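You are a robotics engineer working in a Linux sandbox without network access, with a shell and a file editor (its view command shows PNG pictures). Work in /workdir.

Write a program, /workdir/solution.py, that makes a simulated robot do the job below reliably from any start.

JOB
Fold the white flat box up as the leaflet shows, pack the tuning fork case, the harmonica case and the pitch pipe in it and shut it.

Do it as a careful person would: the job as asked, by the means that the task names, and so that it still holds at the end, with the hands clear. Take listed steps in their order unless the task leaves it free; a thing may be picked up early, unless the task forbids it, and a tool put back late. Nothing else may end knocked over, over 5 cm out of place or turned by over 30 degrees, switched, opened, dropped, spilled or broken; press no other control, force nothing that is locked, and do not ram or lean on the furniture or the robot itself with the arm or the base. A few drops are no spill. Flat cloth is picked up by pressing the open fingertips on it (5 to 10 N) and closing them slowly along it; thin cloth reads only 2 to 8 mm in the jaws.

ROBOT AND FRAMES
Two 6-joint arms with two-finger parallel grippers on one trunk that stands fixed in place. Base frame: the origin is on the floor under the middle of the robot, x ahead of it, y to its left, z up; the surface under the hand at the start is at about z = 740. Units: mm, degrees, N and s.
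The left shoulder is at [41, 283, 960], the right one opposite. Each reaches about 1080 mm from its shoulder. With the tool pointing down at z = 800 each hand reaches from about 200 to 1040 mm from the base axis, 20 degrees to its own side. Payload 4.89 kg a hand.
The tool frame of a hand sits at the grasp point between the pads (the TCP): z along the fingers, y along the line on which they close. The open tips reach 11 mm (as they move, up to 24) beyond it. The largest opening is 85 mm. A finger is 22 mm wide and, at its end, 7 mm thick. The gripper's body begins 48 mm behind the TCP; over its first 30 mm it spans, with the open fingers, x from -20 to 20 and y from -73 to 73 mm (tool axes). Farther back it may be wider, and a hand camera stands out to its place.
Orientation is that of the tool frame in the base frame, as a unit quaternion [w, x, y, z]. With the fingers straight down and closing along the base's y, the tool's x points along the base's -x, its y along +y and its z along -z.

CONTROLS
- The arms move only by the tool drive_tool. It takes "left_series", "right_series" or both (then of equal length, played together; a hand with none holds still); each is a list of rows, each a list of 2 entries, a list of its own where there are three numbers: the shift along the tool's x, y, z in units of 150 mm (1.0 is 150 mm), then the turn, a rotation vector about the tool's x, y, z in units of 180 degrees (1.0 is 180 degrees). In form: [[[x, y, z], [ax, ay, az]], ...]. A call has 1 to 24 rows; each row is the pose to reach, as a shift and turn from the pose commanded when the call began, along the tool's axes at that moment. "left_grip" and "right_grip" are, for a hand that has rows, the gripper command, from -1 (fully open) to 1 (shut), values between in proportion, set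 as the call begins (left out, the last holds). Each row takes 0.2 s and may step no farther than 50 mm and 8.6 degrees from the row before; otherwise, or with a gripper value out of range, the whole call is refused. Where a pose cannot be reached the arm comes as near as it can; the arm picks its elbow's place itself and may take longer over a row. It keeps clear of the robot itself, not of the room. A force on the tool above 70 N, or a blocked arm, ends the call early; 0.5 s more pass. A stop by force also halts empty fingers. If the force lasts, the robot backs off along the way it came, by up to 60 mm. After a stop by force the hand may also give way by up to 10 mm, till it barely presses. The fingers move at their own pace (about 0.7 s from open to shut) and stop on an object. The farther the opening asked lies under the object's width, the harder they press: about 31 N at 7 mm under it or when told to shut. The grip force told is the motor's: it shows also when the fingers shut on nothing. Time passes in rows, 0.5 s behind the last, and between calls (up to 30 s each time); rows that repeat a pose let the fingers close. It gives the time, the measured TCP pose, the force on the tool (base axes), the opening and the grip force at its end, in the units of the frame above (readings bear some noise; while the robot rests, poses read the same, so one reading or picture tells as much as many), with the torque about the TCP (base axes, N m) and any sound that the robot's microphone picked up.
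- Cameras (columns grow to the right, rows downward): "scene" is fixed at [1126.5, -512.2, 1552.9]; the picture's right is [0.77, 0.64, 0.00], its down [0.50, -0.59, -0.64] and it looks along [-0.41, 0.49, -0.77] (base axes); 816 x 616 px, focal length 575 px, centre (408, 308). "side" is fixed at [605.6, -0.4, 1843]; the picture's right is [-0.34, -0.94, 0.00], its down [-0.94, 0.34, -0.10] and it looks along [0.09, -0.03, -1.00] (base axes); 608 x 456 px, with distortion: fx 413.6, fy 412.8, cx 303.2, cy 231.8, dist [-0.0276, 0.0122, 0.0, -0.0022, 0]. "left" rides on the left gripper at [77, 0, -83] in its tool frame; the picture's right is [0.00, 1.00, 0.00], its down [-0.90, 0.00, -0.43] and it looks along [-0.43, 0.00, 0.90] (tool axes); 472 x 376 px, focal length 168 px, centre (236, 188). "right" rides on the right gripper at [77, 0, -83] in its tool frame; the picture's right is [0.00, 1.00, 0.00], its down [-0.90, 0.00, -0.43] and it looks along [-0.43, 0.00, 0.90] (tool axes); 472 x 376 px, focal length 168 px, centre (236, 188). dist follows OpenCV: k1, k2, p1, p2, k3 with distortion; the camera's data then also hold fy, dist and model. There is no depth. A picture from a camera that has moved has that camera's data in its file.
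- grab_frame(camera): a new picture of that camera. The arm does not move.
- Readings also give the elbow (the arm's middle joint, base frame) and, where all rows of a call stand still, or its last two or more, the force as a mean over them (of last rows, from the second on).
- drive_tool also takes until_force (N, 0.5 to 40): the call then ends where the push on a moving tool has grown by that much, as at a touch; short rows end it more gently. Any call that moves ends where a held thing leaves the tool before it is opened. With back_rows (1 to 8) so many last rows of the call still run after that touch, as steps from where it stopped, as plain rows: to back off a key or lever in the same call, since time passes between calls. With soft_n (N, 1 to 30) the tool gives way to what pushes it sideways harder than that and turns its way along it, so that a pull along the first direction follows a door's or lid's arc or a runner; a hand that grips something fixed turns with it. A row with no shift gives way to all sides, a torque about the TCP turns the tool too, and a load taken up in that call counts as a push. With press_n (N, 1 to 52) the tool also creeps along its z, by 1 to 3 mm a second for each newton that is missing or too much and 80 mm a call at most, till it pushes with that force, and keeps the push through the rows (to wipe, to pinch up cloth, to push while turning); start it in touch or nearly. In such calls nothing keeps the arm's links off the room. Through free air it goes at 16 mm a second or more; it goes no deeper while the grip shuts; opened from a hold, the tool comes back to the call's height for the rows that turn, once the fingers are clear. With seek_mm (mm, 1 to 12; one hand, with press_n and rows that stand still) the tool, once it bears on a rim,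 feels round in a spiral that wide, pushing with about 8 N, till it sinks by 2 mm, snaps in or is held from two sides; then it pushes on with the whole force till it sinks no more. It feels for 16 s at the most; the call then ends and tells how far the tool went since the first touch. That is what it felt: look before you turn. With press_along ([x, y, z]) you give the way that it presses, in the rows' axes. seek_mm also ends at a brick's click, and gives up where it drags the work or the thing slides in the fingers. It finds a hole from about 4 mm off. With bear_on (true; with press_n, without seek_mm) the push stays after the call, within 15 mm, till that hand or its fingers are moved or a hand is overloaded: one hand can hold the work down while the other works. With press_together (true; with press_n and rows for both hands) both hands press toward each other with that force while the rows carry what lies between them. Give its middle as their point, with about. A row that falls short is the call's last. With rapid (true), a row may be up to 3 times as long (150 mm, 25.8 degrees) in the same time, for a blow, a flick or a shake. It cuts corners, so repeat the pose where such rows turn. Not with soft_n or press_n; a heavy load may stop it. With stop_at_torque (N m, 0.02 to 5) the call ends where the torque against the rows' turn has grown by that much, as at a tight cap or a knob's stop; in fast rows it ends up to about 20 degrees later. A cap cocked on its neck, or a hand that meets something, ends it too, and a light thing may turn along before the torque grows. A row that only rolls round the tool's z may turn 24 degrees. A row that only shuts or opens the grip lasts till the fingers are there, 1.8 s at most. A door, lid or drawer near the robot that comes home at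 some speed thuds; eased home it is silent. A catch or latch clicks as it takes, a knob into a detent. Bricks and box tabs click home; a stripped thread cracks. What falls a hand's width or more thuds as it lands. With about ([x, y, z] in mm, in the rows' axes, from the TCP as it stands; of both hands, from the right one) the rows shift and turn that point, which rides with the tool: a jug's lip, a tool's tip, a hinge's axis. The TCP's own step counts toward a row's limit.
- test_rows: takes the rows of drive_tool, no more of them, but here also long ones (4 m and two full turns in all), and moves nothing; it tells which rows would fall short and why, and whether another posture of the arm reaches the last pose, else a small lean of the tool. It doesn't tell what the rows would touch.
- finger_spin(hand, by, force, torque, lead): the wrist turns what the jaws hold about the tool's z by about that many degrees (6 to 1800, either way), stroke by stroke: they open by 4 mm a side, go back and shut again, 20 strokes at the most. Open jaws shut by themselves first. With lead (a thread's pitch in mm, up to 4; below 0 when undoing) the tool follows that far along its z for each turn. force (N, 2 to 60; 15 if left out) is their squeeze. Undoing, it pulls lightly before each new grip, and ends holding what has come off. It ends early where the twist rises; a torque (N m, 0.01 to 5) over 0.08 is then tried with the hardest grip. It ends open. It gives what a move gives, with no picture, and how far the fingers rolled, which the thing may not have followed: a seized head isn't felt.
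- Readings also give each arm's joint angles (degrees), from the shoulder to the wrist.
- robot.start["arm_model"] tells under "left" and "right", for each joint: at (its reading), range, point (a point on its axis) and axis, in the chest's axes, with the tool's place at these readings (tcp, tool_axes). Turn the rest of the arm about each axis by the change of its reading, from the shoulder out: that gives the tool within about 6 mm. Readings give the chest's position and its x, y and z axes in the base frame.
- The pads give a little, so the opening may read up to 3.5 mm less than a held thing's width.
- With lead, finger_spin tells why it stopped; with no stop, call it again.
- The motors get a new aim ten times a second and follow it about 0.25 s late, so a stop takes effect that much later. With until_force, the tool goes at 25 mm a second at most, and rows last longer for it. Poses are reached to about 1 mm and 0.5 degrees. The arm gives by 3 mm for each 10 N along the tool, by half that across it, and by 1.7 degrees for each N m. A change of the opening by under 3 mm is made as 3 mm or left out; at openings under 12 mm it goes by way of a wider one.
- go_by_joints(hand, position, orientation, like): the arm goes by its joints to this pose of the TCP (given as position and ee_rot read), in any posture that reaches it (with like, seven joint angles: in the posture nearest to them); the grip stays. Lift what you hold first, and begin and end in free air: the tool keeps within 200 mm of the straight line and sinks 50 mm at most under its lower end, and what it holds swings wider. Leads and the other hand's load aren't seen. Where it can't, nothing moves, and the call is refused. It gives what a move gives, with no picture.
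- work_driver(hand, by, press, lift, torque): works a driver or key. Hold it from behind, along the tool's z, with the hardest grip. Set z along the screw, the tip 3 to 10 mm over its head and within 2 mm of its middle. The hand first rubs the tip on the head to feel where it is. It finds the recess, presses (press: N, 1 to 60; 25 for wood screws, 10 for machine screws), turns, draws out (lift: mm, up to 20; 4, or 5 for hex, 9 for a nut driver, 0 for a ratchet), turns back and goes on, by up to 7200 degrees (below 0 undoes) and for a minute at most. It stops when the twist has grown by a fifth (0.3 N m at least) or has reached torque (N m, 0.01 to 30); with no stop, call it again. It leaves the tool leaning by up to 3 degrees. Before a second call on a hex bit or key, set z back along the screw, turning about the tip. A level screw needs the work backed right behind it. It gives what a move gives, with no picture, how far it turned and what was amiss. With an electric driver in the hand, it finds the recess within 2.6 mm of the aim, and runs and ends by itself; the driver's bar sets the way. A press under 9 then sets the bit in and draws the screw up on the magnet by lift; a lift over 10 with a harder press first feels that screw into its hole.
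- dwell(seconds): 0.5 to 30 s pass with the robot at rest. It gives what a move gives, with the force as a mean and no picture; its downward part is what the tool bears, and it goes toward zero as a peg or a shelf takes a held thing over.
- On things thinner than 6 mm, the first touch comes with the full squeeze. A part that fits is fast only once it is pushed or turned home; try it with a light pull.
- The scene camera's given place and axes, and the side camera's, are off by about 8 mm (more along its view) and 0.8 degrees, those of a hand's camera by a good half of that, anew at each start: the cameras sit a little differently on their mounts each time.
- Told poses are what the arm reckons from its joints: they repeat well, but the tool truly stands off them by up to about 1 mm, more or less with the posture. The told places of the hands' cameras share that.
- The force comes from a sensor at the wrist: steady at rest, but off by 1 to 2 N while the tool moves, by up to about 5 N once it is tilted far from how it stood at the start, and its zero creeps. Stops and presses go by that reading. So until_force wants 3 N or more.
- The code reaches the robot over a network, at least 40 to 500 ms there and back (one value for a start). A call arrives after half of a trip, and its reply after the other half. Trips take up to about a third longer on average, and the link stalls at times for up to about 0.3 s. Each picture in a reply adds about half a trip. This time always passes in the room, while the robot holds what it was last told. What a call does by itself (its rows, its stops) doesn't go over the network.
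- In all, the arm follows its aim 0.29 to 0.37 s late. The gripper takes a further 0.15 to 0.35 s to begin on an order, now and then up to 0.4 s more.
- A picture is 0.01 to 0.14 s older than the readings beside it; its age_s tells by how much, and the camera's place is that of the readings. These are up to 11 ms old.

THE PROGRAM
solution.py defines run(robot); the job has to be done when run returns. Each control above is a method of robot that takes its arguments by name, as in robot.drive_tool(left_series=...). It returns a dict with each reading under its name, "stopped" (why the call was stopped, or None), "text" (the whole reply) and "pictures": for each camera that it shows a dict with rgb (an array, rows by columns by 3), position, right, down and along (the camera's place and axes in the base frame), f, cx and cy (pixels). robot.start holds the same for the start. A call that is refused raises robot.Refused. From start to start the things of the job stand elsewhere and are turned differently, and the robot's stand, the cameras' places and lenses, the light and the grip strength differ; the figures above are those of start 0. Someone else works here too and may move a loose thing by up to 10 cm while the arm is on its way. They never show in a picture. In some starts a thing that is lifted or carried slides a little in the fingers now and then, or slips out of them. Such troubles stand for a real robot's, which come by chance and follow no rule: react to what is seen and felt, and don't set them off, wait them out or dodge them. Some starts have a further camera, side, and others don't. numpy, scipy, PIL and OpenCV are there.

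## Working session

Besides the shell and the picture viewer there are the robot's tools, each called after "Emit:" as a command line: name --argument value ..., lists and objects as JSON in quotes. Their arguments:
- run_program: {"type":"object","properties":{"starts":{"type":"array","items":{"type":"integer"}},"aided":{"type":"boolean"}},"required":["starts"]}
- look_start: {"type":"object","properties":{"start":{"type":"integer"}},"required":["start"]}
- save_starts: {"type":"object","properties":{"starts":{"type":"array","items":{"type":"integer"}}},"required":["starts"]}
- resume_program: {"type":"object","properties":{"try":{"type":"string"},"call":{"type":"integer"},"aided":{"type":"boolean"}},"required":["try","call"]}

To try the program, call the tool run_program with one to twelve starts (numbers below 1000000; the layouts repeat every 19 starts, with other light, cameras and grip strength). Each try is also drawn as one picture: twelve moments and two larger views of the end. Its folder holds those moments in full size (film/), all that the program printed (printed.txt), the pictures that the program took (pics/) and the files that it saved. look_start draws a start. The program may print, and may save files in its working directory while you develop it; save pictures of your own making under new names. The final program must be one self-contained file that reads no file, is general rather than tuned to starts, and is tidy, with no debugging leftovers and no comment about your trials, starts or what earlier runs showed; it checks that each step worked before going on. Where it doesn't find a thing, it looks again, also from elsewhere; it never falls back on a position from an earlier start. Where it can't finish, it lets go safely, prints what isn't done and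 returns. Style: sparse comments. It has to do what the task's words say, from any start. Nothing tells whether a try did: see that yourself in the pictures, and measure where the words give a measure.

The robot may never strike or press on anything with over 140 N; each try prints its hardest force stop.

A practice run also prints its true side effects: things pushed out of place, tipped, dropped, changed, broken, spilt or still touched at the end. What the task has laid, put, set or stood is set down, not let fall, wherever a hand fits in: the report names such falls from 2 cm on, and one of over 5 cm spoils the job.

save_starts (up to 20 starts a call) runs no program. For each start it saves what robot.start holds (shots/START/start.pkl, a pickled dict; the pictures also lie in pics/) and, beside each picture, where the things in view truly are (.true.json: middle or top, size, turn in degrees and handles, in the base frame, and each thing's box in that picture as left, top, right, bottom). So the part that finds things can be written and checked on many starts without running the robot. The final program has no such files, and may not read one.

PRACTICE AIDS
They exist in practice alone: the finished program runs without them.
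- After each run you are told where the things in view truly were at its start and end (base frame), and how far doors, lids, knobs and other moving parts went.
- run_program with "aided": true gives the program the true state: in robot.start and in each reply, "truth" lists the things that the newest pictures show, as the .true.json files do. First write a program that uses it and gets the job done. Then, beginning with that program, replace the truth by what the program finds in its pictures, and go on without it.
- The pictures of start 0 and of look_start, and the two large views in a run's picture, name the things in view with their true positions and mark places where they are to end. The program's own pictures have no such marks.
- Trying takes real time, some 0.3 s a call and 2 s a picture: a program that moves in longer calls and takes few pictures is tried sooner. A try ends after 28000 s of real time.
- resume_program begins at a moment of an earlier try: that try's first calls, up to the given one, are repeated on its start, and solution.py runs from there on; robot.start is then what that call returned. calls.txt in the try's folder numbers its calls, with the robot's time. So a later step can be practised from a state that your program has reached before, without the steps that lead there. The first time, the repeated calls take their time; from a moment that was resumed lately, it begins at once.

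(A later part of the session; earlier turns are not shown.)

```bash
cd /workdir && cat dev/p1.py
```

```text
"""Folds the flat box, packs the three things in it and shuts it, looking with the hand cameras."""
from itertools import product

import cv2
import numpy as np
from scipy.optimize import least_squares
from scipy.spatial.transform import Rotation

TABLE = 740.0
CARD = 2.8
HALF = CARD / 2
OPEN = 85
UP = np.array([0., 0., 1.])
HANDS = ('left', 'right')
OUTWARD = {'left': 1, 'right': -1}
GIVE = np.array([0.15, 0.15, 0.3])


class Failed(Exception):
    pass


def vec(*values):
    return np.array(values, float)


def unit(a):
    return a / np.linalg.norm(a)


def sin(degrees):
    return np.sin(np.radians(degrees))


def cos(degrees):
    return np.cos(np.radians(degrees))


def half_turn(degrees):
    return (degrees + 90) % 180 - 90


# ---------------------------------------------------------------- poses and motion

class Frame:
    """Axes on the table. For the box, u points away from the robot and v from the front wall to the lid."""

    def __init__(self, xy, heading, side=1):
        self.o = vec(xy[0], xy[1], TABLE)
        self.heading, self.side = heading, side
        self.axes = np.array([[cos(heading), -sin(heading) * side, 0],
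                              [sin(heading), cos(heading) * side, 0], [0, 0, 1]])

    def at(self, u, v, z=0.0):
        return self.o + self.axes @ vec(u, v, z)

    def dir(self, u, v, z=0.0):
        return self.axes @ vec(u, v, z)

    def place(self, rows):
        return self.o + rows[:, :3] @ self.axes.T

    def local(self, points):
        return (points - self.o) @ self.axes

    def shifted(self, u, v):
        return Frame(self.at(u, v), self.heading, self.side)

    def hand(self, camera=(-1, 0), lean=(0, 0)):
        """Tool axes with the camera towards (u, v) and the wrist leaning by (u, v) degrees."""
        z = -unit(self.dir(*np.tan(np.radians(lean)), 1))
        y = unit(np.cross(z, self.dir(*camera)))
        return np.column_stack([np.cross(y, z), y, z])


BASE = Frame((0, 0), 0)


def tip_reach(width):
    """How far the fingertips reach beyond the TCP at an opening."""
    return np.sqrt(57.1 ** 2 - (width / 2 - 4.9) ** 2) * 0.95 - 29.85


def tip_pose(point, axes, width=0.0, towards=None):
    """Pose with the fingertips' lowest point, or their leading edge, at a point."""
    corners = np.array([[x, y, 0] for x in (-11, 11) for y in (-width / 2 - 7, width / 2 + 7)]) @ axes.T
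    position = point - axes[:, 2] * tip_reach(width) - UP * corners[:, 2].min()
    if towards is not None:
        position = position - towards * (corners @ towards).max()
    return position, axes


def corner_pose(point, axes, normal, width=0.0, sides=(-7, 7)):
    """Pose with one edge of a fingertip on a face through the point."""
    corners = np.array([[x, y, tip_reach(width)] for x in (-11, 11) for y in sides]) @ axes.T
    depth = corners @ normal
    return point - corners[depth < depth.min() + 0.01].mean(axis=0), axes


class Arms:
    """Absolute poses on top of drive_tool's relative rows."""

    def __init__(self, robot):
        self.robot, self.last = robot, robot.start
        self.aim = {hand: self.pose(hand) for hand in HANDS}
        self.unsure, self.bearing = set(HANDS), (None, 0)
        self.clicks = self.jolts = 0

    def pose(self, hand):
        w, x, y, z = self.last[hand + '_ee_rot']
        return vec(*self.last[hand + '_position']), Rotation.from_quat([x, y, z, w]).as_matrix()

    def force(self, hand):
        return vec(*self.last[hand + '_ft_force'])

    def width(self, hand):
        return self.last[hand + '_width']

    def told(self, words):
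        return words in self.last['text']

    def shifted(self, hand, by):
        return self.aim[hand][0] + by, self.aim[hand][1]

    def go(self, hand, *poses, grip=None, **options):
        return self.move({hand: poses}, grip=None if grip is None else {hand: grip}, **options)

    def grip(self, hand, width):
        self.go(hand, self.aim[hand], grip=width)
        return self.width(hand)

    def press(self, hand, force, along=-UP, rows=6, **options):
        self.go(hand, *[self.aim[hand]] * rows, press_n=force, along=along, **options)

    def bear(self, hand, force):
        """Holds the work down with shut fingers until that hand moves."""
        self.press(hand, force, bear_on=True)
        self.bearing = hand, force

    def move(self, ways, step=45.0, carrying=False, **options):
        """Drives hands through lists of poses; False if a touch or a lost load ended the move."""
        rows = self._rows(ways, step)
        for first in range(0, max(map(len, rows.values())), 24):
            sent = {hand: way[first:first + 24] for hand, way in rows.items()}
            self._drive(sent, **options)
            if self._renew_hold() or (self.told('left the tool') and not carrying):
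                done = first + max(np.argmin([np.linalg.norm(p - self.aim[hand][0]) for p, _ in way])
                                   for hand, way in sent.items())
                return self.move({hand: way[done:] for hand, way in rows.items()}, step, **options)
            if self.last['stopped'] and not (self.told('as much as was asked') or self.told('left the tool')):
                raise Failed('a hand ran into something')
            if self.told('out of reach') and any(np.linalg.norm(self.pose(hand)[0] - way[-1][0]) > 12
                                                 for hand, way in sent.items()):
                raise Failed('a pose is out of reach')
            if self.last['stopped']:
                return False
        return True

    def _renew_hold(self):
        """An overload of the hand that holds the work down ends its push, so that is taken up again."""
        hand, force = self.bearing
        if self.jolts > 2 or not self.told(f'({hand} hand): the force on the tool passed its limit'):
            return False
        self.jolts += 1
        self.aim[hand] = self.pose(hand)
        self.go(hand, self.shifted(hand, UP * 8), grip=0)
        self.bear(hand, force)
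        return True

    def _rows(self, ways, step):
        rows, before = {hand: [] for hand in ways}, dict(self.aim)
        for i in range(max(map(len, ways.values()))):
            goal = {hand: way[min(i, len(way) - 1)] for hand, way in ways.items()}
            shift = {hand: goal[hand][0] - before[hand][0] for hand in ways}
            spin = {hand: Rotation.from_matrix(before[hand][1].T @ goal[hand][1]).as_rotvec() for hand in ways}
            count = max(max(np.linalg.norm(shift[hand]) / step, np.degrees(np.linalg.norm(spin[hand])) / 8.4)
                        for hand in ways)
            for t in np.linspace(0, 1, max(1, int(np.ceil(count - 1e-6))) + 1)[1:]:
                for hand in ways:
                    position, axes = before[hand]
                    rows[hand].append((position + shift[hand] * t,
                                       axes @ Rotation.from_rotvec(spin[hand] * t).as_matrix()))
            before.update(goal)
        return rows

    def _drive(self, rows, grip=None, along=None, **options):
        for hand, way in rows.items():
            origin, axes = self.aim[hand]
            options[hand + '_series'] = [[(axes.T @ (p - origin) / 150).tolist(),
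                                          (Rotation.from_matrix(axes.T @ r).as_rotvec() / np.pi).tolist()]
                                         for p, r in way]
            if grip and hand in grip:
                options[hand + '_grip'] = float(np.clip(1 - 2 * grip[hand] / OPEN, -1, 1))
            if along is not None:
                options['press_along'] = (axes.T @ along).tolist()
        self.last = self.robot.drive_tool(**options)
        self.clicks += self.last['text'].count('click')
        if self.bearing[0] in rows:
            self.bearing = None, 0
        for hand, way in rows.items():
            self.aim[hand] = way[-1]
            self._follow(hand, options)

    def _follow(self, hand, options):
        """Stops and presses shift the commanded pose, so it is taken from the readings where they show it."""
        position, axes = self.pose(hand)
        load = axes.T @ self.force(hand)
        halted = self.last['stopped'] or self.told('out of reach')
        if halted or 'press_n' in options:
            self.unsure.add(hand)
        if halted and 'until_force' not in options:
            self.aim[hand] = position, axes
        elif np.linalg.norm(load) < 2:
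            self.aim[hand] = position, axes
            self.unsure.discard(hand)
        elif hand in self.unsure:
            self.aim[hand] = position - axes @ (load * GIVE), self.aim[hand][1]
```

```bash
cd /workdir && cat dev/p2.py
```

```text
# ---------------------------------------------------------------- shapes

# Edges of the box's u > 0 half as chains of (u, v) corners, with their height; None breaks a chain.
OUTLINE = {
    'front': (CARD, [(0, -183.6), (33, -183.6), None, (39, -186.5), (68, -186.5), None, (74, -183.6),
                     (91, -183.6), (93.8, -146)]),
    'side': (CARD, [(103, -139), (133, -139), (143, -119), (143, -82), None, (144.7, -75), (144.7, 75), None,
                    (143, 82), (143, 113), (135, 129)]),
    'wing': (CARD, [(111, 145.5), (118, 153), (132, 178), (132, 260), (97, 274.4)]),
    'flap': (CARD, [(86, 287), (76, 322), (0, 322)]),
    'back wall': (CARD, [(96, 90), (96, 129.6)]),
    'rim': (49.6, [(0, -82.9), (88, -82.9), None, (95.1, -25), (95.1, 45)]),
    'raised flap': (34.0, [(74, 304.3), (0, 304.3)]),
    'ear out': (42.0, [(135, -121), (112, -90)]),
    'ear in': (46.0, [(84, -83), (58, -89.5)]),
    'shut': (47.0, [(0, -84), (88, -84), None, (93.4, -66), (93.4, 72), None, (88, 85), (0, 85)]),
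}
# Half-planes (|u|, v, limit) round the flat blank.
BLANK = np.array([(1, 0, 145), (0, -1, 187), (0, 1, 322), (0.77, -0.64, 191), (0.8, 0.6, 262)])
# The standing leaflet, from the middle of its foot.
LEAFLET_EDGES = np.array([(0, v, 0, -1, 0) for v in range(-207, 208, 18)]
                         + [(z * 0.56, sign * 215, z, 0, sign) for sign in (-1, 1) for z in range(12, 121, 12)])
LEAFLET_BODY = np.array([(u, v, z) for z in range(0, 280, 15) for v in range(-215, 216, 10)
                         for u in np.linspace(z * 0.56, 260 - z * 0.35, 8)])
OPEN_BOX = np.array([point for t, z in product(np.linspace(-1, 1, 33), (10, 25, 40, 50)) for point in
                     [(96 * t, -77, z), (96, 80 * t, z), (-96, 80 * t, z), (68 + 28 * t, 78, z), (28 * t - 68, 78, z),
                      (92, 210 + 62 * t, z * 0.8), (-92, 210 + 62 * t, z * 0.8), (80 * t, 283 + z * 0.43, z * 0.66)]])


def both(*names):
    return set(product(names, (-1, 1)))


def edge_points(height, corners, mirror=1, spacing=6.0):
    """Rows of (u, v, z, outward u, outward v) along a chain of corners."""
    rows = []
    for a, b in zip(corners, corners[1:]):
        if a and b:
            a, b = vec(*a), vec(*b)
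            length = np.linalg.norm(b - a)
            along = (b - a) / length
            rows += [[*(a + along * t), height, along[1], -along[0]]
                     for t in np.linspace(3, length - 3, max(2, int(length / spacing)))]
    return np.array(rows) * [mirror, 1, 1, mirror, 1]


def box_edges(parts):
    return np.vstack([edge_points(*OUTLINE[name], sign) for name, sign in sorted(parts)])


def faces(view, frame, edges):
    """Which edge points belong to upright faces that are turned to the camera."""
    return ((frame.local(view.place()[0])[:2] - edges[:, :2]) * edges[:, 3:]).sum(axis=1) > 0


def off_blank(points, box):
    """About how far each point lies outside the flat blank."""
    u, v, _ = box.local(points).T
    return (np.column_stack([np.abs(u), v]) @ BLANK[:, :2].T - BLANK[:, 2]).max(axis=1)


def hand_clearance(pose, opening, obstacles):
    tip = tip_reach(opening)
    balls = [(-15, 0, -100, 42), (80, 0, -97, 22), (0, 0, -170, 45), (0, 0, -240, 55)]
    for sign in (-1, 1):
        balls += [(x, sign * (opening / 2 + 3.5), tip - z, 5) for x in (-7, 0, 7) for z in (5, 15)]
        balls += [(0, sign * (opening / 2 + 7), tip - 35, 13), (0, sign * (opening / 4 + 33), -48, 21)]
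    balls = np.array(balls)
    centres = pose[0] + balls[:, :3] @ pose[1].T
    return (np.linalg.norm(obstacles[:, None] - centres, axis=2) - balls[:, 3]).min()


# ---------------------------------------------------------------- vision

def disc(size):
    return cv2.getStructuringElement(cv2.MORPH_ELLIPSE, (size, size))


class View:
    """A hand camera's picture. A mount is the camera's shift (mm), its turn (degrees) and an edge bias (pixels)."""

    def __init__(self, hand, picture, tool, width, mounts):
        self.hand, self.tool, self.width, self.mounts = hand, tool, width, mounts
        self.told = vec(*picture['position'])
        self.told_axes = np.column_stack([picture[key] for key in ('right', 'down', 'along')])
        self.focal, self.centre = picture['f'], vec(picture['cx'], picture['cy']) - 0.5
        self.rgb = cv2.GaussianBlur(np.asarray(picture['rgb'], np.float32), (0, 0), 0.6)
        self.channels = {}

    def place(self, mount=None):
        mount = self.mounts[self.hand] if mount is None else mount
        turn = Rotation.from_rotvec(np.radians(mount[3:6])).as_matrix()
        return self.told + self.told_axes @ mount[:3], self.told_axes @ turn

    def project(self, points):
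        origin, axes = self.place()
        p = (points - origin) @ axes
        return p[..., :2] / np.maximum(p[..., 2:], 1) * self.focal + self.centre

    def cast(self, pixels, heights, mount=None):
        """Where the rays through pixels meet heights above the table."""
        origin, axes = self.place(mount)
        rays = np.column_stack([(pixels - self.centre) / self.focal, np.ones(len(pixels))]) @ axes.T
        return origin + rays * ((TABLE + heights - origin[2]) / rays[:, 2])[:, None]

    def read(self, name, points):
        """A channel's values at a grid of points; NaN outside the picture and on the hand's own fingers."""
        if name not in self.channels:
            hidden = self._fingers()
            colours = np.moveaxis(self.rgb / np.median(self.rgb[~hidden], axis=0), 2, 0) + 0.08
            self.channels[name] = np.where(hidden, np.nan, self._filter(name, *colours)).astype(np.float32)
        pixels = np.clip(self.project(points), -9, 9999).astype(np.float32)
        return cv2.remap(self.channels[name], pixels, None, cv2.INTER_LINEAR, borderValue=float('nan'))

    def _filter(self, name, r, g, b):
        light = np.log((r + g + b) / 3)
        if name == 'light':
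            return light
        if name == 'grey':
            return light + 3 * np.log(b / g)
        if name == 'busy':
            detail = cv2.GaussianBlur(np.abs(light - cv2.GaussianBlur(light, (0, 0), 1.5)), (0, 0), 1) * 4
            coloured = np.maximum(self._filter('red', r, g, b), self._filter('blue', r, g, b)) > 0.35
            coloured = cv2.morphologyEx(np.uint8(coloured), cv2.MORPH_OPEN, disc(3))
            return np.where(cv2.dilate(coloured, disc(9)), 0, detail)
        tint = np.log(b / r) if name == 'blue' else np.log(r / g) - 1.5 * np.maximum(np.log(g / b), 0)
        return cv2.morphologyEx(np.clip(tint, 0, 0.4), cv2.MORPH_CLOSE, disc(7))

    def _fingers(self):
        mask, tip, half = np.zeros(self.rgb.shape[:2], np.uint8), tip_reach(self.width), self.width / 2
        slices = [(tip + 1, 13, half - 1, half + 9), (tip - 20, 13, half - 1, half + 13),
                  (tip - 38, 17, half - 4, half + 24), (-48, 21, 0, 68), (-75, 42, 0, 76)]
        for sign in (-1, 1):
            rings = [[(x, sign * y, z) for x in (-depth, depth) for y in (inner, outer)]
                     for z, depth, inner, outer in slices]
            for a, b in zip(rings, rings[1:]):
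                pixels = self.project(self.tool[0] + np.array(a + b) @ self.tool[1].T)
                cv2.fillConvexPoly(mask, cv2.convexHull(np.int32(pixels)), 1)
        return cv2.dilate(mask, np.ones((7, 7), np.uint8)) > 0


def search(views, name, edges, low, high, yaws, cell=5.0, gap=10.0, avoid=()):
    """The score (up to 1) and the pose on a grid at which the channel best steps down across the edges."""
    pad = int(np.linalg.norm(edges[:, :2], axis=1).max() / cell) + 2
    nx, ny = (np.subtract(high, low) / cell).astype(int) + 1
    x, y = np.meshgrid(low[0] + cell * np.arange(-pad, nx + pad), low[1] + cell * np.arange(-pad, ny + pad),
                       indexing='ij')
    barred = sum((np.hypot(x - p[0], y - p[1])[pad:-pad, pad:-pad] < 30 for p in avoid), 0)
    steps = {}

    def step(height, bearing):
        if (height, bearing) not in steps:
            grid = np.dstack([x, y, np.full_like(x, TABLE + height)])
            out = vec(cos(bearing), sin(bearing), 0) * gap
            drop = np.array([view.read(name, grid - out) - view.read(name, grid + out) for view in views])
            steps[height, bearing] = (np.nansum(np.clip(drop / 0.3, -1, 1), axis=0)
                                      / np.maximum(np.isfinite(drop).sum(axis=0), 1))
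        return steps[height, bearing]

    best = -np.inf, None
    for yaw in yaws:
        cells = np.rint(edges[:, :2] @ Frame((0, 0), yaw).axes[:2, :2].T / cell).astype(int) + pad
        bearings = np.rint((np.degrees(np.arctan2(edges[:, 4], edges[:, 3])) + yaw) / 22.5) % 16 * 22.5
        score = np.mean([step(z, bearing)[i:i + nx, j:j + ny]
                         for (i, j), z, bearing in zip(cells, edges[:, 2], bearings)], axis=0) - barred
        i, j = np.unravel_index(score.argmax(), score.shape)
        if score[i, j] > best[0]:
            best = score[i, j], Frame(vec(*low) + cell * vec(i, j), yaw)
    return best


def trace(view, name, frame, edges, span):
    """For each edge point: the pixel of the channel's steepest drop across it, that drop, and pixels per mm."""
    points, outward = frame.place(edges), edges[:, 3:5] @ frame.axes[:, :2].T
    scale = np.linalg.norm(view.project(points + outward) - view.project(points), axis=1)
    pitch = np.clip(0.25 / np.maximum(scale, 1e-3), 0.1, 1.2)
    reach = np.ceil(span / pitch)[:, None] + 2
    offsets = np.arange(-reach.max() - 6, reach.max() + 7)
    profile = view.read(name, points[:, None] + outward[:, None] * (pitch[:, None] * offsets)[..., None])
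    drop, offsets = profile[:, :-8] - profile[:, 8:], offsets[4:-4]
    inside = np.abs(offsets) <= reach
    visible = (np.isfinite(drop) | ~inside).all(axis=1) & (scale > 0.25)
    drop = np.nan_to_num(drop)
    peak = np.where(inside, drop * (1 - 0.3 * np.abs(offsets) / reach), -1).argmax(axis=1)
    top = drop[np.arange(len(drop)), peak]
    weight = np.maximum(drop - top[:, None] / 2, 0) * (np.abs(offsets - offsets[peak][:, None]) <= 8)
    shift = weight @ offsets / (weight.sum(axis=1) + 1e-9) * pitch
    return view.project(points + outward * shift[:, None]), np.where(visible, top, np.nan), scale


def fit(views, name, edges, frame, spans=(8, 4, 2), mounts=None, slack=1.0):
    """Refines a pose on the pictures' edges; gives the share of visible edge points that agree, and the pose.

    edges is an array or a function of (view, frame). With mounts, those are refined too.
    """
    leeway = np.array([50, 50, 20] + ([6, 6, 6, 0.5, 0.5, 0.5, 0.3] * 2 if mounts else []))
    for span in spans:
        found, visible = [], 0
        for view in views:
            model = edges(view, frame) if callable(edges) else edges
            pixels, drop, scale = trace(view, name, frame, model, span)
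            good = drop > 0.07
            found.append((view, pixels[good], model[good], scale[good]))
            visible += np.isfinite(drop).sum()
        if sum(len(pixels) for _, pixels, _, _ in found) < 12:
            return 0.0, frame

        def moved(x):
            return Frame(frame.o[:2] + x[:2], frame.heading + x[2], frame.side)

        def misses(x):
            pose, errors = moved(x), []
            for view, pixels, model, scale in found:
                mount = x[3:].reshape(2, 7)[HANDS.index(view.hand)] if mounts else view.mounts[view.hand]
                seen = pose.local(view.cast(pixels, model[:, 2], mount))
                errors.append(((seen[:, :2] - model[:, :2]) * model[:, 3:5]).sum(axis=1) * scale - mount[6])
            return np.concatenate(errors)

        start = np.concatenate([np.zeros(3)] + [mounts[hand] for hand in HANDS if mounts])
        best = least_squares(lambda x: np.r_[misses(x), x / leeway * 0.3], start, loss='cauchy',
                             f_scale=max(0.4 * slack ** 2, span / 8), x_scale=leeway).x
        agreeing = (np.abs(misses(best)) < slack).sum()
        frame = moved(best)
        if mounts:
            mounts.update(zip(HANDS, best[3:].reshape(2, 7)))
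    return agreeing / visible, frame


def table_edge(views, box):
    """The x of the table's near edge, where the floor gives way to the lighter, greyer top; None if unseen."""
    x, y = np.meshgrid(np.arange(300., 780), np.arange(-480., 481, 8), indexing='ij')
    grid = np.dstack([x, y, np.full_like(x, TABLE)])
    bare = off_blank(grid.reshape(-1, 3), box).reshape(x.shape) > 15
    shades = np.hstack([np.where(bare, view.read('grey', grid), np.nan) for view in views])
    steps, x = shades[12:] - shades[:-12], x[6:-6, 0]
    score = np.nansum(np.clip(steps, -0.25, 0.25), axis=1) / np.maximum(np.isfinite(steps).sum(axis=1), 40)
    weight = np.maximum(score - score.max() / 2, 0) * (np.abs(x - x[score.argmax()]) < 15)
    return weight @ x / weight.sum() if score.max() > 0.15 else None


class Item:
    """A thing to pack: its size, the channel it stands out in, and its spot and turn in the box."""

    def __init__(self, name, size, channel, spot, turn=0, bevel=0.0):
        self.name, self.channel, self.spot, self.turn, self.bevel = name, channel, spot, turn, bevel
        self.length, self.width, self.height = size
        self.round = self.length == self.width
        self.frame, self.base, self.sure, self.astray = None, 0.0, False, False

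    def outline(self, height):
        u, v = self.length / 2, self.width / 2
        if self.round:
            return np.array([(u * cos(a), u * sin(a), height, cos(a), sin(a)) for a in range(0, 360, 12)])
        return edge_points(height, [(-u, -v), (u, -v), (u, v), (-u, v), (-u, -v)], spacing=4)

    def points(self):
        return self.frame.place(self.outline(self.base + self.height))

    def is_at(self, frame, distance, angle):
        turned = 0 if self.round else abs(half_turn(self.frame.heading - frame.heading))
        return np.linalg.norm(self.frame.o - frame.o) < distance and turned < angle

    def is_packed(self, box):
        return (self.sure and self.base < 12 and self.is_at(box.shifted(*self.spot), 6, 6)
                and np.abs(box.local(self.points())[:, 0]).max() < 88)

    def silhouette(self, view, frame, base):
        edges = self.outline(base + self.height - self.bevel)
        edges[:, :2] -= edges[:, 3:] * self.bevel
        edges[faces(view, frame, edges), 2] = base + self.bevel
        return edges

    def dial(self, base):
        """The edge of the pitch pipe's dark face."""
        return self.outline(base + self.height) * [0.88, 0.88, 1, -1, -1]

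    def spot_in(self, views, low, high, avoid=()):
        yaws = [0] if self.round else range(-90, 90, 6)
        return search(views, self.channel, self.outline(self.height)[::2], low, high, yaws, gap=12, avoid=avoid)

    def shows_in(self, views):
        score, frame = self.spot_in(views, self.frame.o[:2] - 130, self.frame.o[:2] + 130)
        return score > 0.4 and self.is_at(frame, 30, 90)

    def measure(self, view, floor):
        """Finds the item in a close view, and after a mishap how high it lies; False if it isn't there."""
        low, high = self.frame.o[:2] - 130, self.frame.o[:2] + 130
        rough = self.spot_in([view], low, high)[1]

        def match(base):
            if self.round:
                return search([view], 'light', self.dial(base), low, high, [0], cell=1.3, gap=1.5)
            return search([view], self.channel, self.silhouette(view, rough, base), rough.o[:2] - 24,
                          rough.o[:2] + 24, rough.heading + np.arange(-9, 10, 3), cell=2.0, gap=3.0)

        matches = {base: match(base) for base in floor + np.arange(0, 43 if self.astray else 1, 7)}
        base = max(matches, key=lambda b: matches[b][0] - 0.004 * b)
        score, frame = matches[base]
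        if score < (0.7 if self.round else 0.3):
            return False
        if self.round:
            frame = fit([view], 'light', self.dial(base), frame, (2, 1.5))[1]
        else:
            frame = fit([view], self.channel, lambda *where: self.silhouette(*where, base), frame, (5, 4),
                        slack=2.5)[1]
        self.frame, self.base = frame, base
        return True
```

```bash
cd /workdir && sed -n 1,330p dev/p3.py
```

```text
# ---------------------------------------------------------------- the job

# Places of the two hands for a look over the whole table: x, |y|, z and the wrist's lean.
LOOKOUTS = [(640, 240, 1080, -10), (560, 170, 1040, 0), (720, 340, 1080, -18), (700, 140, 1010, 0)]


def home(hand):
    return vec(600, 330 * OUTWARD[hand], 960), BASE.hand()


class Job:
    def __init__(self, robot):
        self.arms = Arms(robot)
        self.mounts = {hand: np.zeros(7) for hand in HANDS}
        self.items = [Item('tuning fork case', (132, 30, 20), 'red', (-14, 52), bevel=1.0),
                      Item('harmonica case', (108, 34, 24), 'blue', (-31, -26)),
                      Item('pitch pipe', (54, 54, 18), 'busy', (54, 2), turn=-25)]
        self.parts = both('front', 'side', 'wing', 'flap')
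        self.box = self.leaflet = self.edge = None
        self.front_hand = self.lid_hand = self.carrier = None

    def steps(self):
        return [('find the box and the things', self.survey), ('make room to fold', self.make_room),
                ('fold the sides', self.fold_sides), ('fold the ears', self.fold_ears),
                ('fold the front wall', self.fold_front), ('lock the inner wall', self.lock_front),
                ('fold the wings and the flap', self.fold_lid_edges), ('pack the things', self.pack),
                ('raise the back wall', self.raise_back), ('shut the lid', self.shut)]

    # Getting about

    def rise(self, height=85):
        self.arms.move({hand: self.over(hand, pose, height)[:1] for hand, pose in self.arms.aim.items()})

    def over(self, hand, pose, height=85):
        """The way up, across and down to a pose."""
        start, top = self.arms.aim[hand], TABLE + height + 24
        return [(vec(*p[:2], max(p[2], top)), axes) for p, axes in (start, pose)] + [pose]

    def station(self, poses, grip):
        """Brings both hands to the box, each from its own end."""
        self.rise()
        ways = {}
        for hand, pose in poses.items():
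            up, across, down = self.over(hand, pose)
            back = self.box.dir(0, -45 if hand == self.front_hand else 45)
            ways[hand] = [(up[0] + back, up[1]), (across[0] + back, across[1]), across, down]
        self.arms.move(ways, grip=grip)

    def go_home(self, hands=HANDS):
        hands = [hand for hand in hands if np.linalg.norm(self.arms.aim[hand][0] - home(hand)[0]) > 10]
        if hands:
            self.arms.move({hand: self.over(hand, home(hand))[::2] for hand in hands})

    def holding(self, hand, u, v, lean):
        return tip_pose(self.box.at(u, v, 8), self.box.hand(lean=(0, -lean if hand == self.front_hand else lean)))

    def let_go(self):
        arms = self.arms
        try:
            if self.carrier:
                arms.go(self.carrier, arms.shifted(self.carrier, -UP * 100), step=4, until_force=6)
            arms.move({hand: [arms.aim[hand]] for hand in HANDS}, grip={hand: arms.width(hand) + 18 for hand in HANDS})
            arms.move({hand: [arms.shifted(hand, -arms.aim[hand][1][:, 2] * 50)] for hand in HANDS}, step=15)
            self.rise(200)
            self.go_home()
        except (Failed, arms.robot.Refused) as trouble:
            print('Could not withdraw the hands:', trouble)

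    # Looking

    def view(self, hand):
        picture = self.arms.robot.grab_frame(camera=hand)['pictures'][hand]
        return View(hand, picture, self.arms.pose(hand), self.arms.width(hand), self.mounts)

    def look_from(self, poses):
        if any(self.arms.aim[hand][0][2] < TABLE + 105 for hand in HANDS):
            self.rise()
        self.arms.move({hand: [pose] for hand, pose in poses.items()}, grip=dict.fromkeys(HANDS, OPEN))
        return [self.view(hand) for hand in HANDS]

    def look_wide(self, attempt=0):
        x, y, z, lean = LOOKOUTS[attempt % len(LOOKOUTS)]
        return self.look_from({hand: (vec(x, y * OUTWARD[hand], z), BASE.hand(lean=(lean, 0))) for hand in HANDS})

    def look_at_box(self, v=115, yaw=0, height=175):
        x, y, _ = self.box.at(0, v)
        return self.look_from({hand: (vec(min(x + 20, 750), y + 155 * out, TABLE + height),
                                      BASE.hand((-cos(yaw), out * sin(yaw)))) for hand, out in OUTWARD.items()})

    def search_box(self, views, yaws, side=1):
        edges = box_edges(self.parts)[::2] * [1, side, 1, 1, side]
        score, frame = search(views, 'light', edges, (480, -350), (1000, 350), yaws)
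        flipped = abs(frame.heading - half_turn(frame.heading)) > 90
        return score, Frame(frame.o, half_turn(frame.heading), -side if flipped else side)

    def survey(self):
        """Finds the blank, corrects the cameras' mounts on its outline, then finds everything else."""
        outline = box_edges(self.parts)
        for attempt in range(len(LOOKOUTS)):
            self.mounts.update({hand: np.zeros(7) for hand in HANDS})
            views = self.look_wide(attempt)
            score, box = self.search_box(views, range(-180, 180, 3))
            if score < 0.45:
                continue
            self.box = fit(views, 'light', outline, box, (14, 8), self.mounts)[1]
            for yaw in (80, -55, 0):
                views += self.look_at_box(60, yaw)
            agreement, self.box = fit(views, 'light', outline, self.box, (12, 8, 4, 2), self.mounts)
            for view in views:
                view.channels.clear()
            self.edge = table_edge(views, self.box)
            if agreement > 0.85 and self.edge:
                break
        else:
            raise Failed('the flat box or the edge of the table was not seen')
        self.front_hand, self.lid_hand = ('right', 'left')[::self.box.side]
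        score, leaflet = search(views, 'light', LEAFLET_EDGES, (self.edge + 280, -400), (1200, 400), range(-30, 31, 3))
        self.leaflet = leaflet if score > 0.5 else Frame((self.edge + 380, 0), 0)
        for item in self.items:
            self.spot(item, views[:2])
        for item in self.items:
            self.locate(item)

    def match_box(self, views, spans):
        """Fits the edges that the box has in its present state, from its last pose and from a fresh search."""
        def edges(view, frame):
            rows = box_edges(self.parts)
            return rows[(rows[:, 2] == CARD) | ~faces(view, frame, rows)]

        rough = self.search_box(views, self.box.heading + np.arange(-30, 31, 3), self.box.side)[1]
        return max((fit(views, 'light', edges, box, spans, slack=1.5) for box in (self.box, rough)),
                   key=lambda match: match[0])

    def relocate(self):
        for attempt in range(len(LOOKOUTS)):
            if attempt:
                agreement, box = self.match_box(self.look_wide(attempt - 1), (14, 8, 4))
                self.box = box if agreement > 0.4 else self.box
            views = self.look_at_box()
            agreement, box = self.match_box(views, (12, 6, 3))
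            if agreement > 0.72:
                self.box = box
                return views
        raise Failed('the box was not seen')

    def contrast(self, views, parts, span=7, percentile=70):
        """How clearly the parts' edges show where the box's pose puts them."""
        drops = np.concatenate([trace(view, 'light', self.box, box_edges(parts), span)[1] for view in views])
        return np.nanpercentile(np.r_[drops, 0], percentile)

    # Finding and moving the things

    def spot(self, item, views, avoid=()):
        score, frame = item.spot_in(views, (self.edge - 10, -620), (1120, 620), avoid)
        item.frame, item.base = frame if score > 0.4 else None, 0.0

    def locate(self, item):
        """Hovers over the item until it is seen right under the hand; gives that hand, its axes and its opening."""
        empty, looks = [], 0
        for _ in range(10):
            if item.frame is None:
                self.go_home()
                self.spot(item, self.look_wide(looks), empty)
                looks += 1
                continue
            before = item.frame
            hand, axes, opening = self.plan_grasp(item)
            hover = before.at(0, 0, item.base + 12) - axes[:, 2] * 85, axes
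            if self.clearance(hover, opening, []) > 0:
                near = np.linalg.norm(self.arms.aim[hand][0] - hover[0]) < 130
                self.go_home([other for other in HANDS if other != hand or not near])
                self.arms.go(hand, hover, grip=opening)
                if item.measure(self.view(hand), CARD if off_blank(before.o[None], self.box) < 0 else 0.0):
                    item.sure = item.is_at(before, 20, 15)
                    if item.sure:
                        return self.plan_grasp(item)
                    continue
            empty = empty[-1:] + [before.o] if looks else []
            item.frame = None
        raise Failed(f'the {item.name} was not found')

    def clearance(self, pose, opening, others):
        obstacles = [self.leaflet.place(LEAFLET_BODY)] + [other.points() for other in others]
        if ('rim', 1) in self.parts:
            obstacles.append(self.box.place(OPEN_BOX))
        return hand_clearance(pose, opening, np.vstack(obstacles))

    def others(self, item):
        return [other for other in self.items if other is not item and other.frame]

    def reach(self, point):
        """The hand for a point, the bearing from its shoulder and the lean that the distance asks for."""
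        hand = 'left' if point[1] > 0 else 'right'
        x, y = point[:2] - vec(41, 283 * OUTWARD[hand])
        return hand, np.degrees(np.arctan2(y, x)), np.clip((np.hypot(x, y) - 885) / 4.3, 0, 45)

    def plan_grasp(self, item):
        hand, bearing, lean = self.reach(item.frame.o)
        headings = [half_turn(item.frame.heading)]
        if item.round:
            headings = [bearing] if lean > 3 else range(-90, 91, 15)
        options = []
        for heading, margin in product(headings, (26, 18, 11)):
            axes = Frame((0, 0), bearing).hand((-cos(heading - bearing), -sin(heading - bearing)), (-lean, 0))
            room = self.clearance(self.grasp_pose(item, axes), item.width + margin, self.others(item))
            options.append((min(room, 5) + 0.2 * min(room, 30) + 0.25 * margin - 0.02 * abs(heading),
                            axes, item.width + margin))
        return hand, *max(options, key=lambda option: option[0])[1:]

    def grasp_pose(self, item, axes):
        return tip_pose(item.frame.at(0, 0, item.base + 5) + axes[:, 2] * vec(8, 8, 0), axes, item.width)

    def take(self, item, hand, axes, opening):
        """Grips the item, also if it has come to lie on its side; False if it was missed."""
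        arms, position = self.arms, self.grasp_pose(item, axes)[0]
        hover = position - axes[:, 2] * 70, axes
        arms.go(hand, hover, (position - axes[:, 2] * 32, axes), step=25, grip=opening)
        arms.go(hand, (position, axes), step=5, until_force=6)
        if arms.grip(hand, item.width - 8) < item.width - 4:
            arms.grip(hand, item.height - 8)
        if item.height - 4 < arms.width(hand) < item.width + 8:
            return True
        arms.grip(hand, opening)
        arms.go(hand, hover, step=25)
        return False

    def bring(self, hand, pose, height):
        """Carries the load to a pose and lowers it till it touches; False if it slipped out on the way."""
        arms, (position, axes), width = self.arms, pose, self.arms.width(hand)
        if arms.go(hand, *self.over(hand, (position + UP * 30, axes), height), step=30, carrying=True):
            arms.go(hand, (position - UP * 8, axes), step=3, until_force=8, carrying=True)
        return not arms.told('left the tool') and arms.width(hand) > width - 4

    def carry(self, item, grasp, goal, height):
        """Moves the item to a tool pose, or back if something is in its way there, and notes where to look for it."""
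        arms, hand = self.arms, grasp[0]
        item.sure, item.astray = False, True
        if not self.take(item, *grasp):
            return
        self.carrier, pick = hand, arms.pose(hand)
        held = self.bring(hand, goal, height + item.base)
        item.astray = not held or arms.pose(hand)[0][2] > goal[0][2] + 10
        if held and item.astray and item.base < 7:
            held = self.bring(hand, pick, height)
            for other in self.items:
                other.sure = False
        position, axes = arms.pose(hand)
        x, y, _ = axes @ pick[1].T @ item.frame.dir(1, 0)
        item.frame = Frame(position + axes @ pick[1].T @ (item.frame.o - pick[0]), np.degrees(np.arctan2(y, x)))
        item.base, self.carrier = 0.0, None
        if held:
            arms.grip(hand, arms.width(hand) + 7)
            arms.go(hand, arms.shifted(hand, -axes[:, 2] * 75), step=30)
        else:
            arms.go(hand, self.over(hand, arms.aim[hand], 75)[0])

    def awkward(self, point):
        return self.reach(point)[2] > 0 or self.leaflet.local(point)[0] > -40

    def in_way(self, points, route):
        return (off_blank(points, route[-1]).min() < 38
                or min(off_blank(points, frame).min() for frame in route) < 12)

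    def put_aside(self, item, grasp, route):
        """Moves a thing to a free place in easy reach on its side of the box."""
        points, others = item.points(), np.vstack([other.points() for other in self.others(item)] + [np.zeros((1, 3))])
        options = []
        for x, y in product(np.arange(self.edge + 85, 860, 20), range(240, 451, 15)):
            shift = vec(x, y * OUTWARD[grasp[0]], TABLE - item.base) - item.frame.o
            moved = points + shift
            if not (self.awkward(item.frame.o + shift + vec(50, 0, 0)) or self.in_way(moved, route)):
                gap = np.linalg.norm(moved[:, None, :2] - others[:, :2], axis=2).min()
                room = min(gap, 55) + min(off_blank(moved, route[-1]).min(), 55)
                options.append((room - 0.05 * np.linalg.norm(shift), shift))
        if not options:
            raise Failed(f'there is no free place for the {item.name}')
        position, axes = self.grasp_pose(item, grasp[1])
        shift = max(options, key=lambda option: option[0])[1]
        self.carry(item, grasp, (position + shift, axes), 66 if ('rim', 1) in self.parts else 40)

    def pack(self):
        self.relocate()
        for _ in range(24):
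            box = self.box
            item = next((item for item in self.items if not item.is_packed(box)), None)
            if item is None:
                return
            grasp = self.locate(item)
            if item.is_packed(box):
                self.relocate()
            elif self.awkward(item.frame.o):
                self.put_aside(item, grasp, [box])
            else:
                axes = box.hand((-cos(item.turn), -sin(item.turn)))
                self.carry(item, grasp, tip_pose(box.at(*item.spot, CARD + 5), axes, item.width), 66)
        raise Failed('the things do not come to lie in their places')

    # Sliding the blank to the table's edge, where a finger gets under the near panels

    def route_to(self, y):
        box, x = self.box, self.edge + 101
        return [Frame((box.o[0] + (x - box.o[0]) * t, box.o[1] + (y - box.o[1]) * max(0, t - 0.4) / 0.6),
                      box.heading * (1 - t), box.side) for t in np.linspace(0, 1, 11)]

    def make_room(self):
        foot = self.leaflet.place(LEAFLET_BODY[LEAFLET_BODY[:, 2] == 0])

        def cost(route):
            return (sum(self.in_way(item.points(), route) for item in self.items)
                    + 5 * (min(off_blank(foot, frame).min() for frame in route[2:]) < 8)
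                    + abs(route[-1].o[1] - self.box.o[1]) / 1000)

        for _ in range(12):
            self.go_home()
            self.relocate()
            route = min((self.route_to(y * self.box.side) for y in range(-80, -9, 10)), key=cost)
            item = next((item for item in self.items if self.in_way(item.points(), route)), None)
            du, dv, _ = self.box.o - route[-1].o
            if item:
                grasp = self.locate(item)
                if self.in_way(item.points(), route):
                    self.put_aside(item, grasp, route)
                    self.locate(item)
            elif abs(du) > 7 or abs(dv) > 15 or abs(self.box.heading) > 2.5:
                self.drag(route)
            elif self.things_stayed():
                return
        raise Failed('the box does not get to the edge of the table')
```

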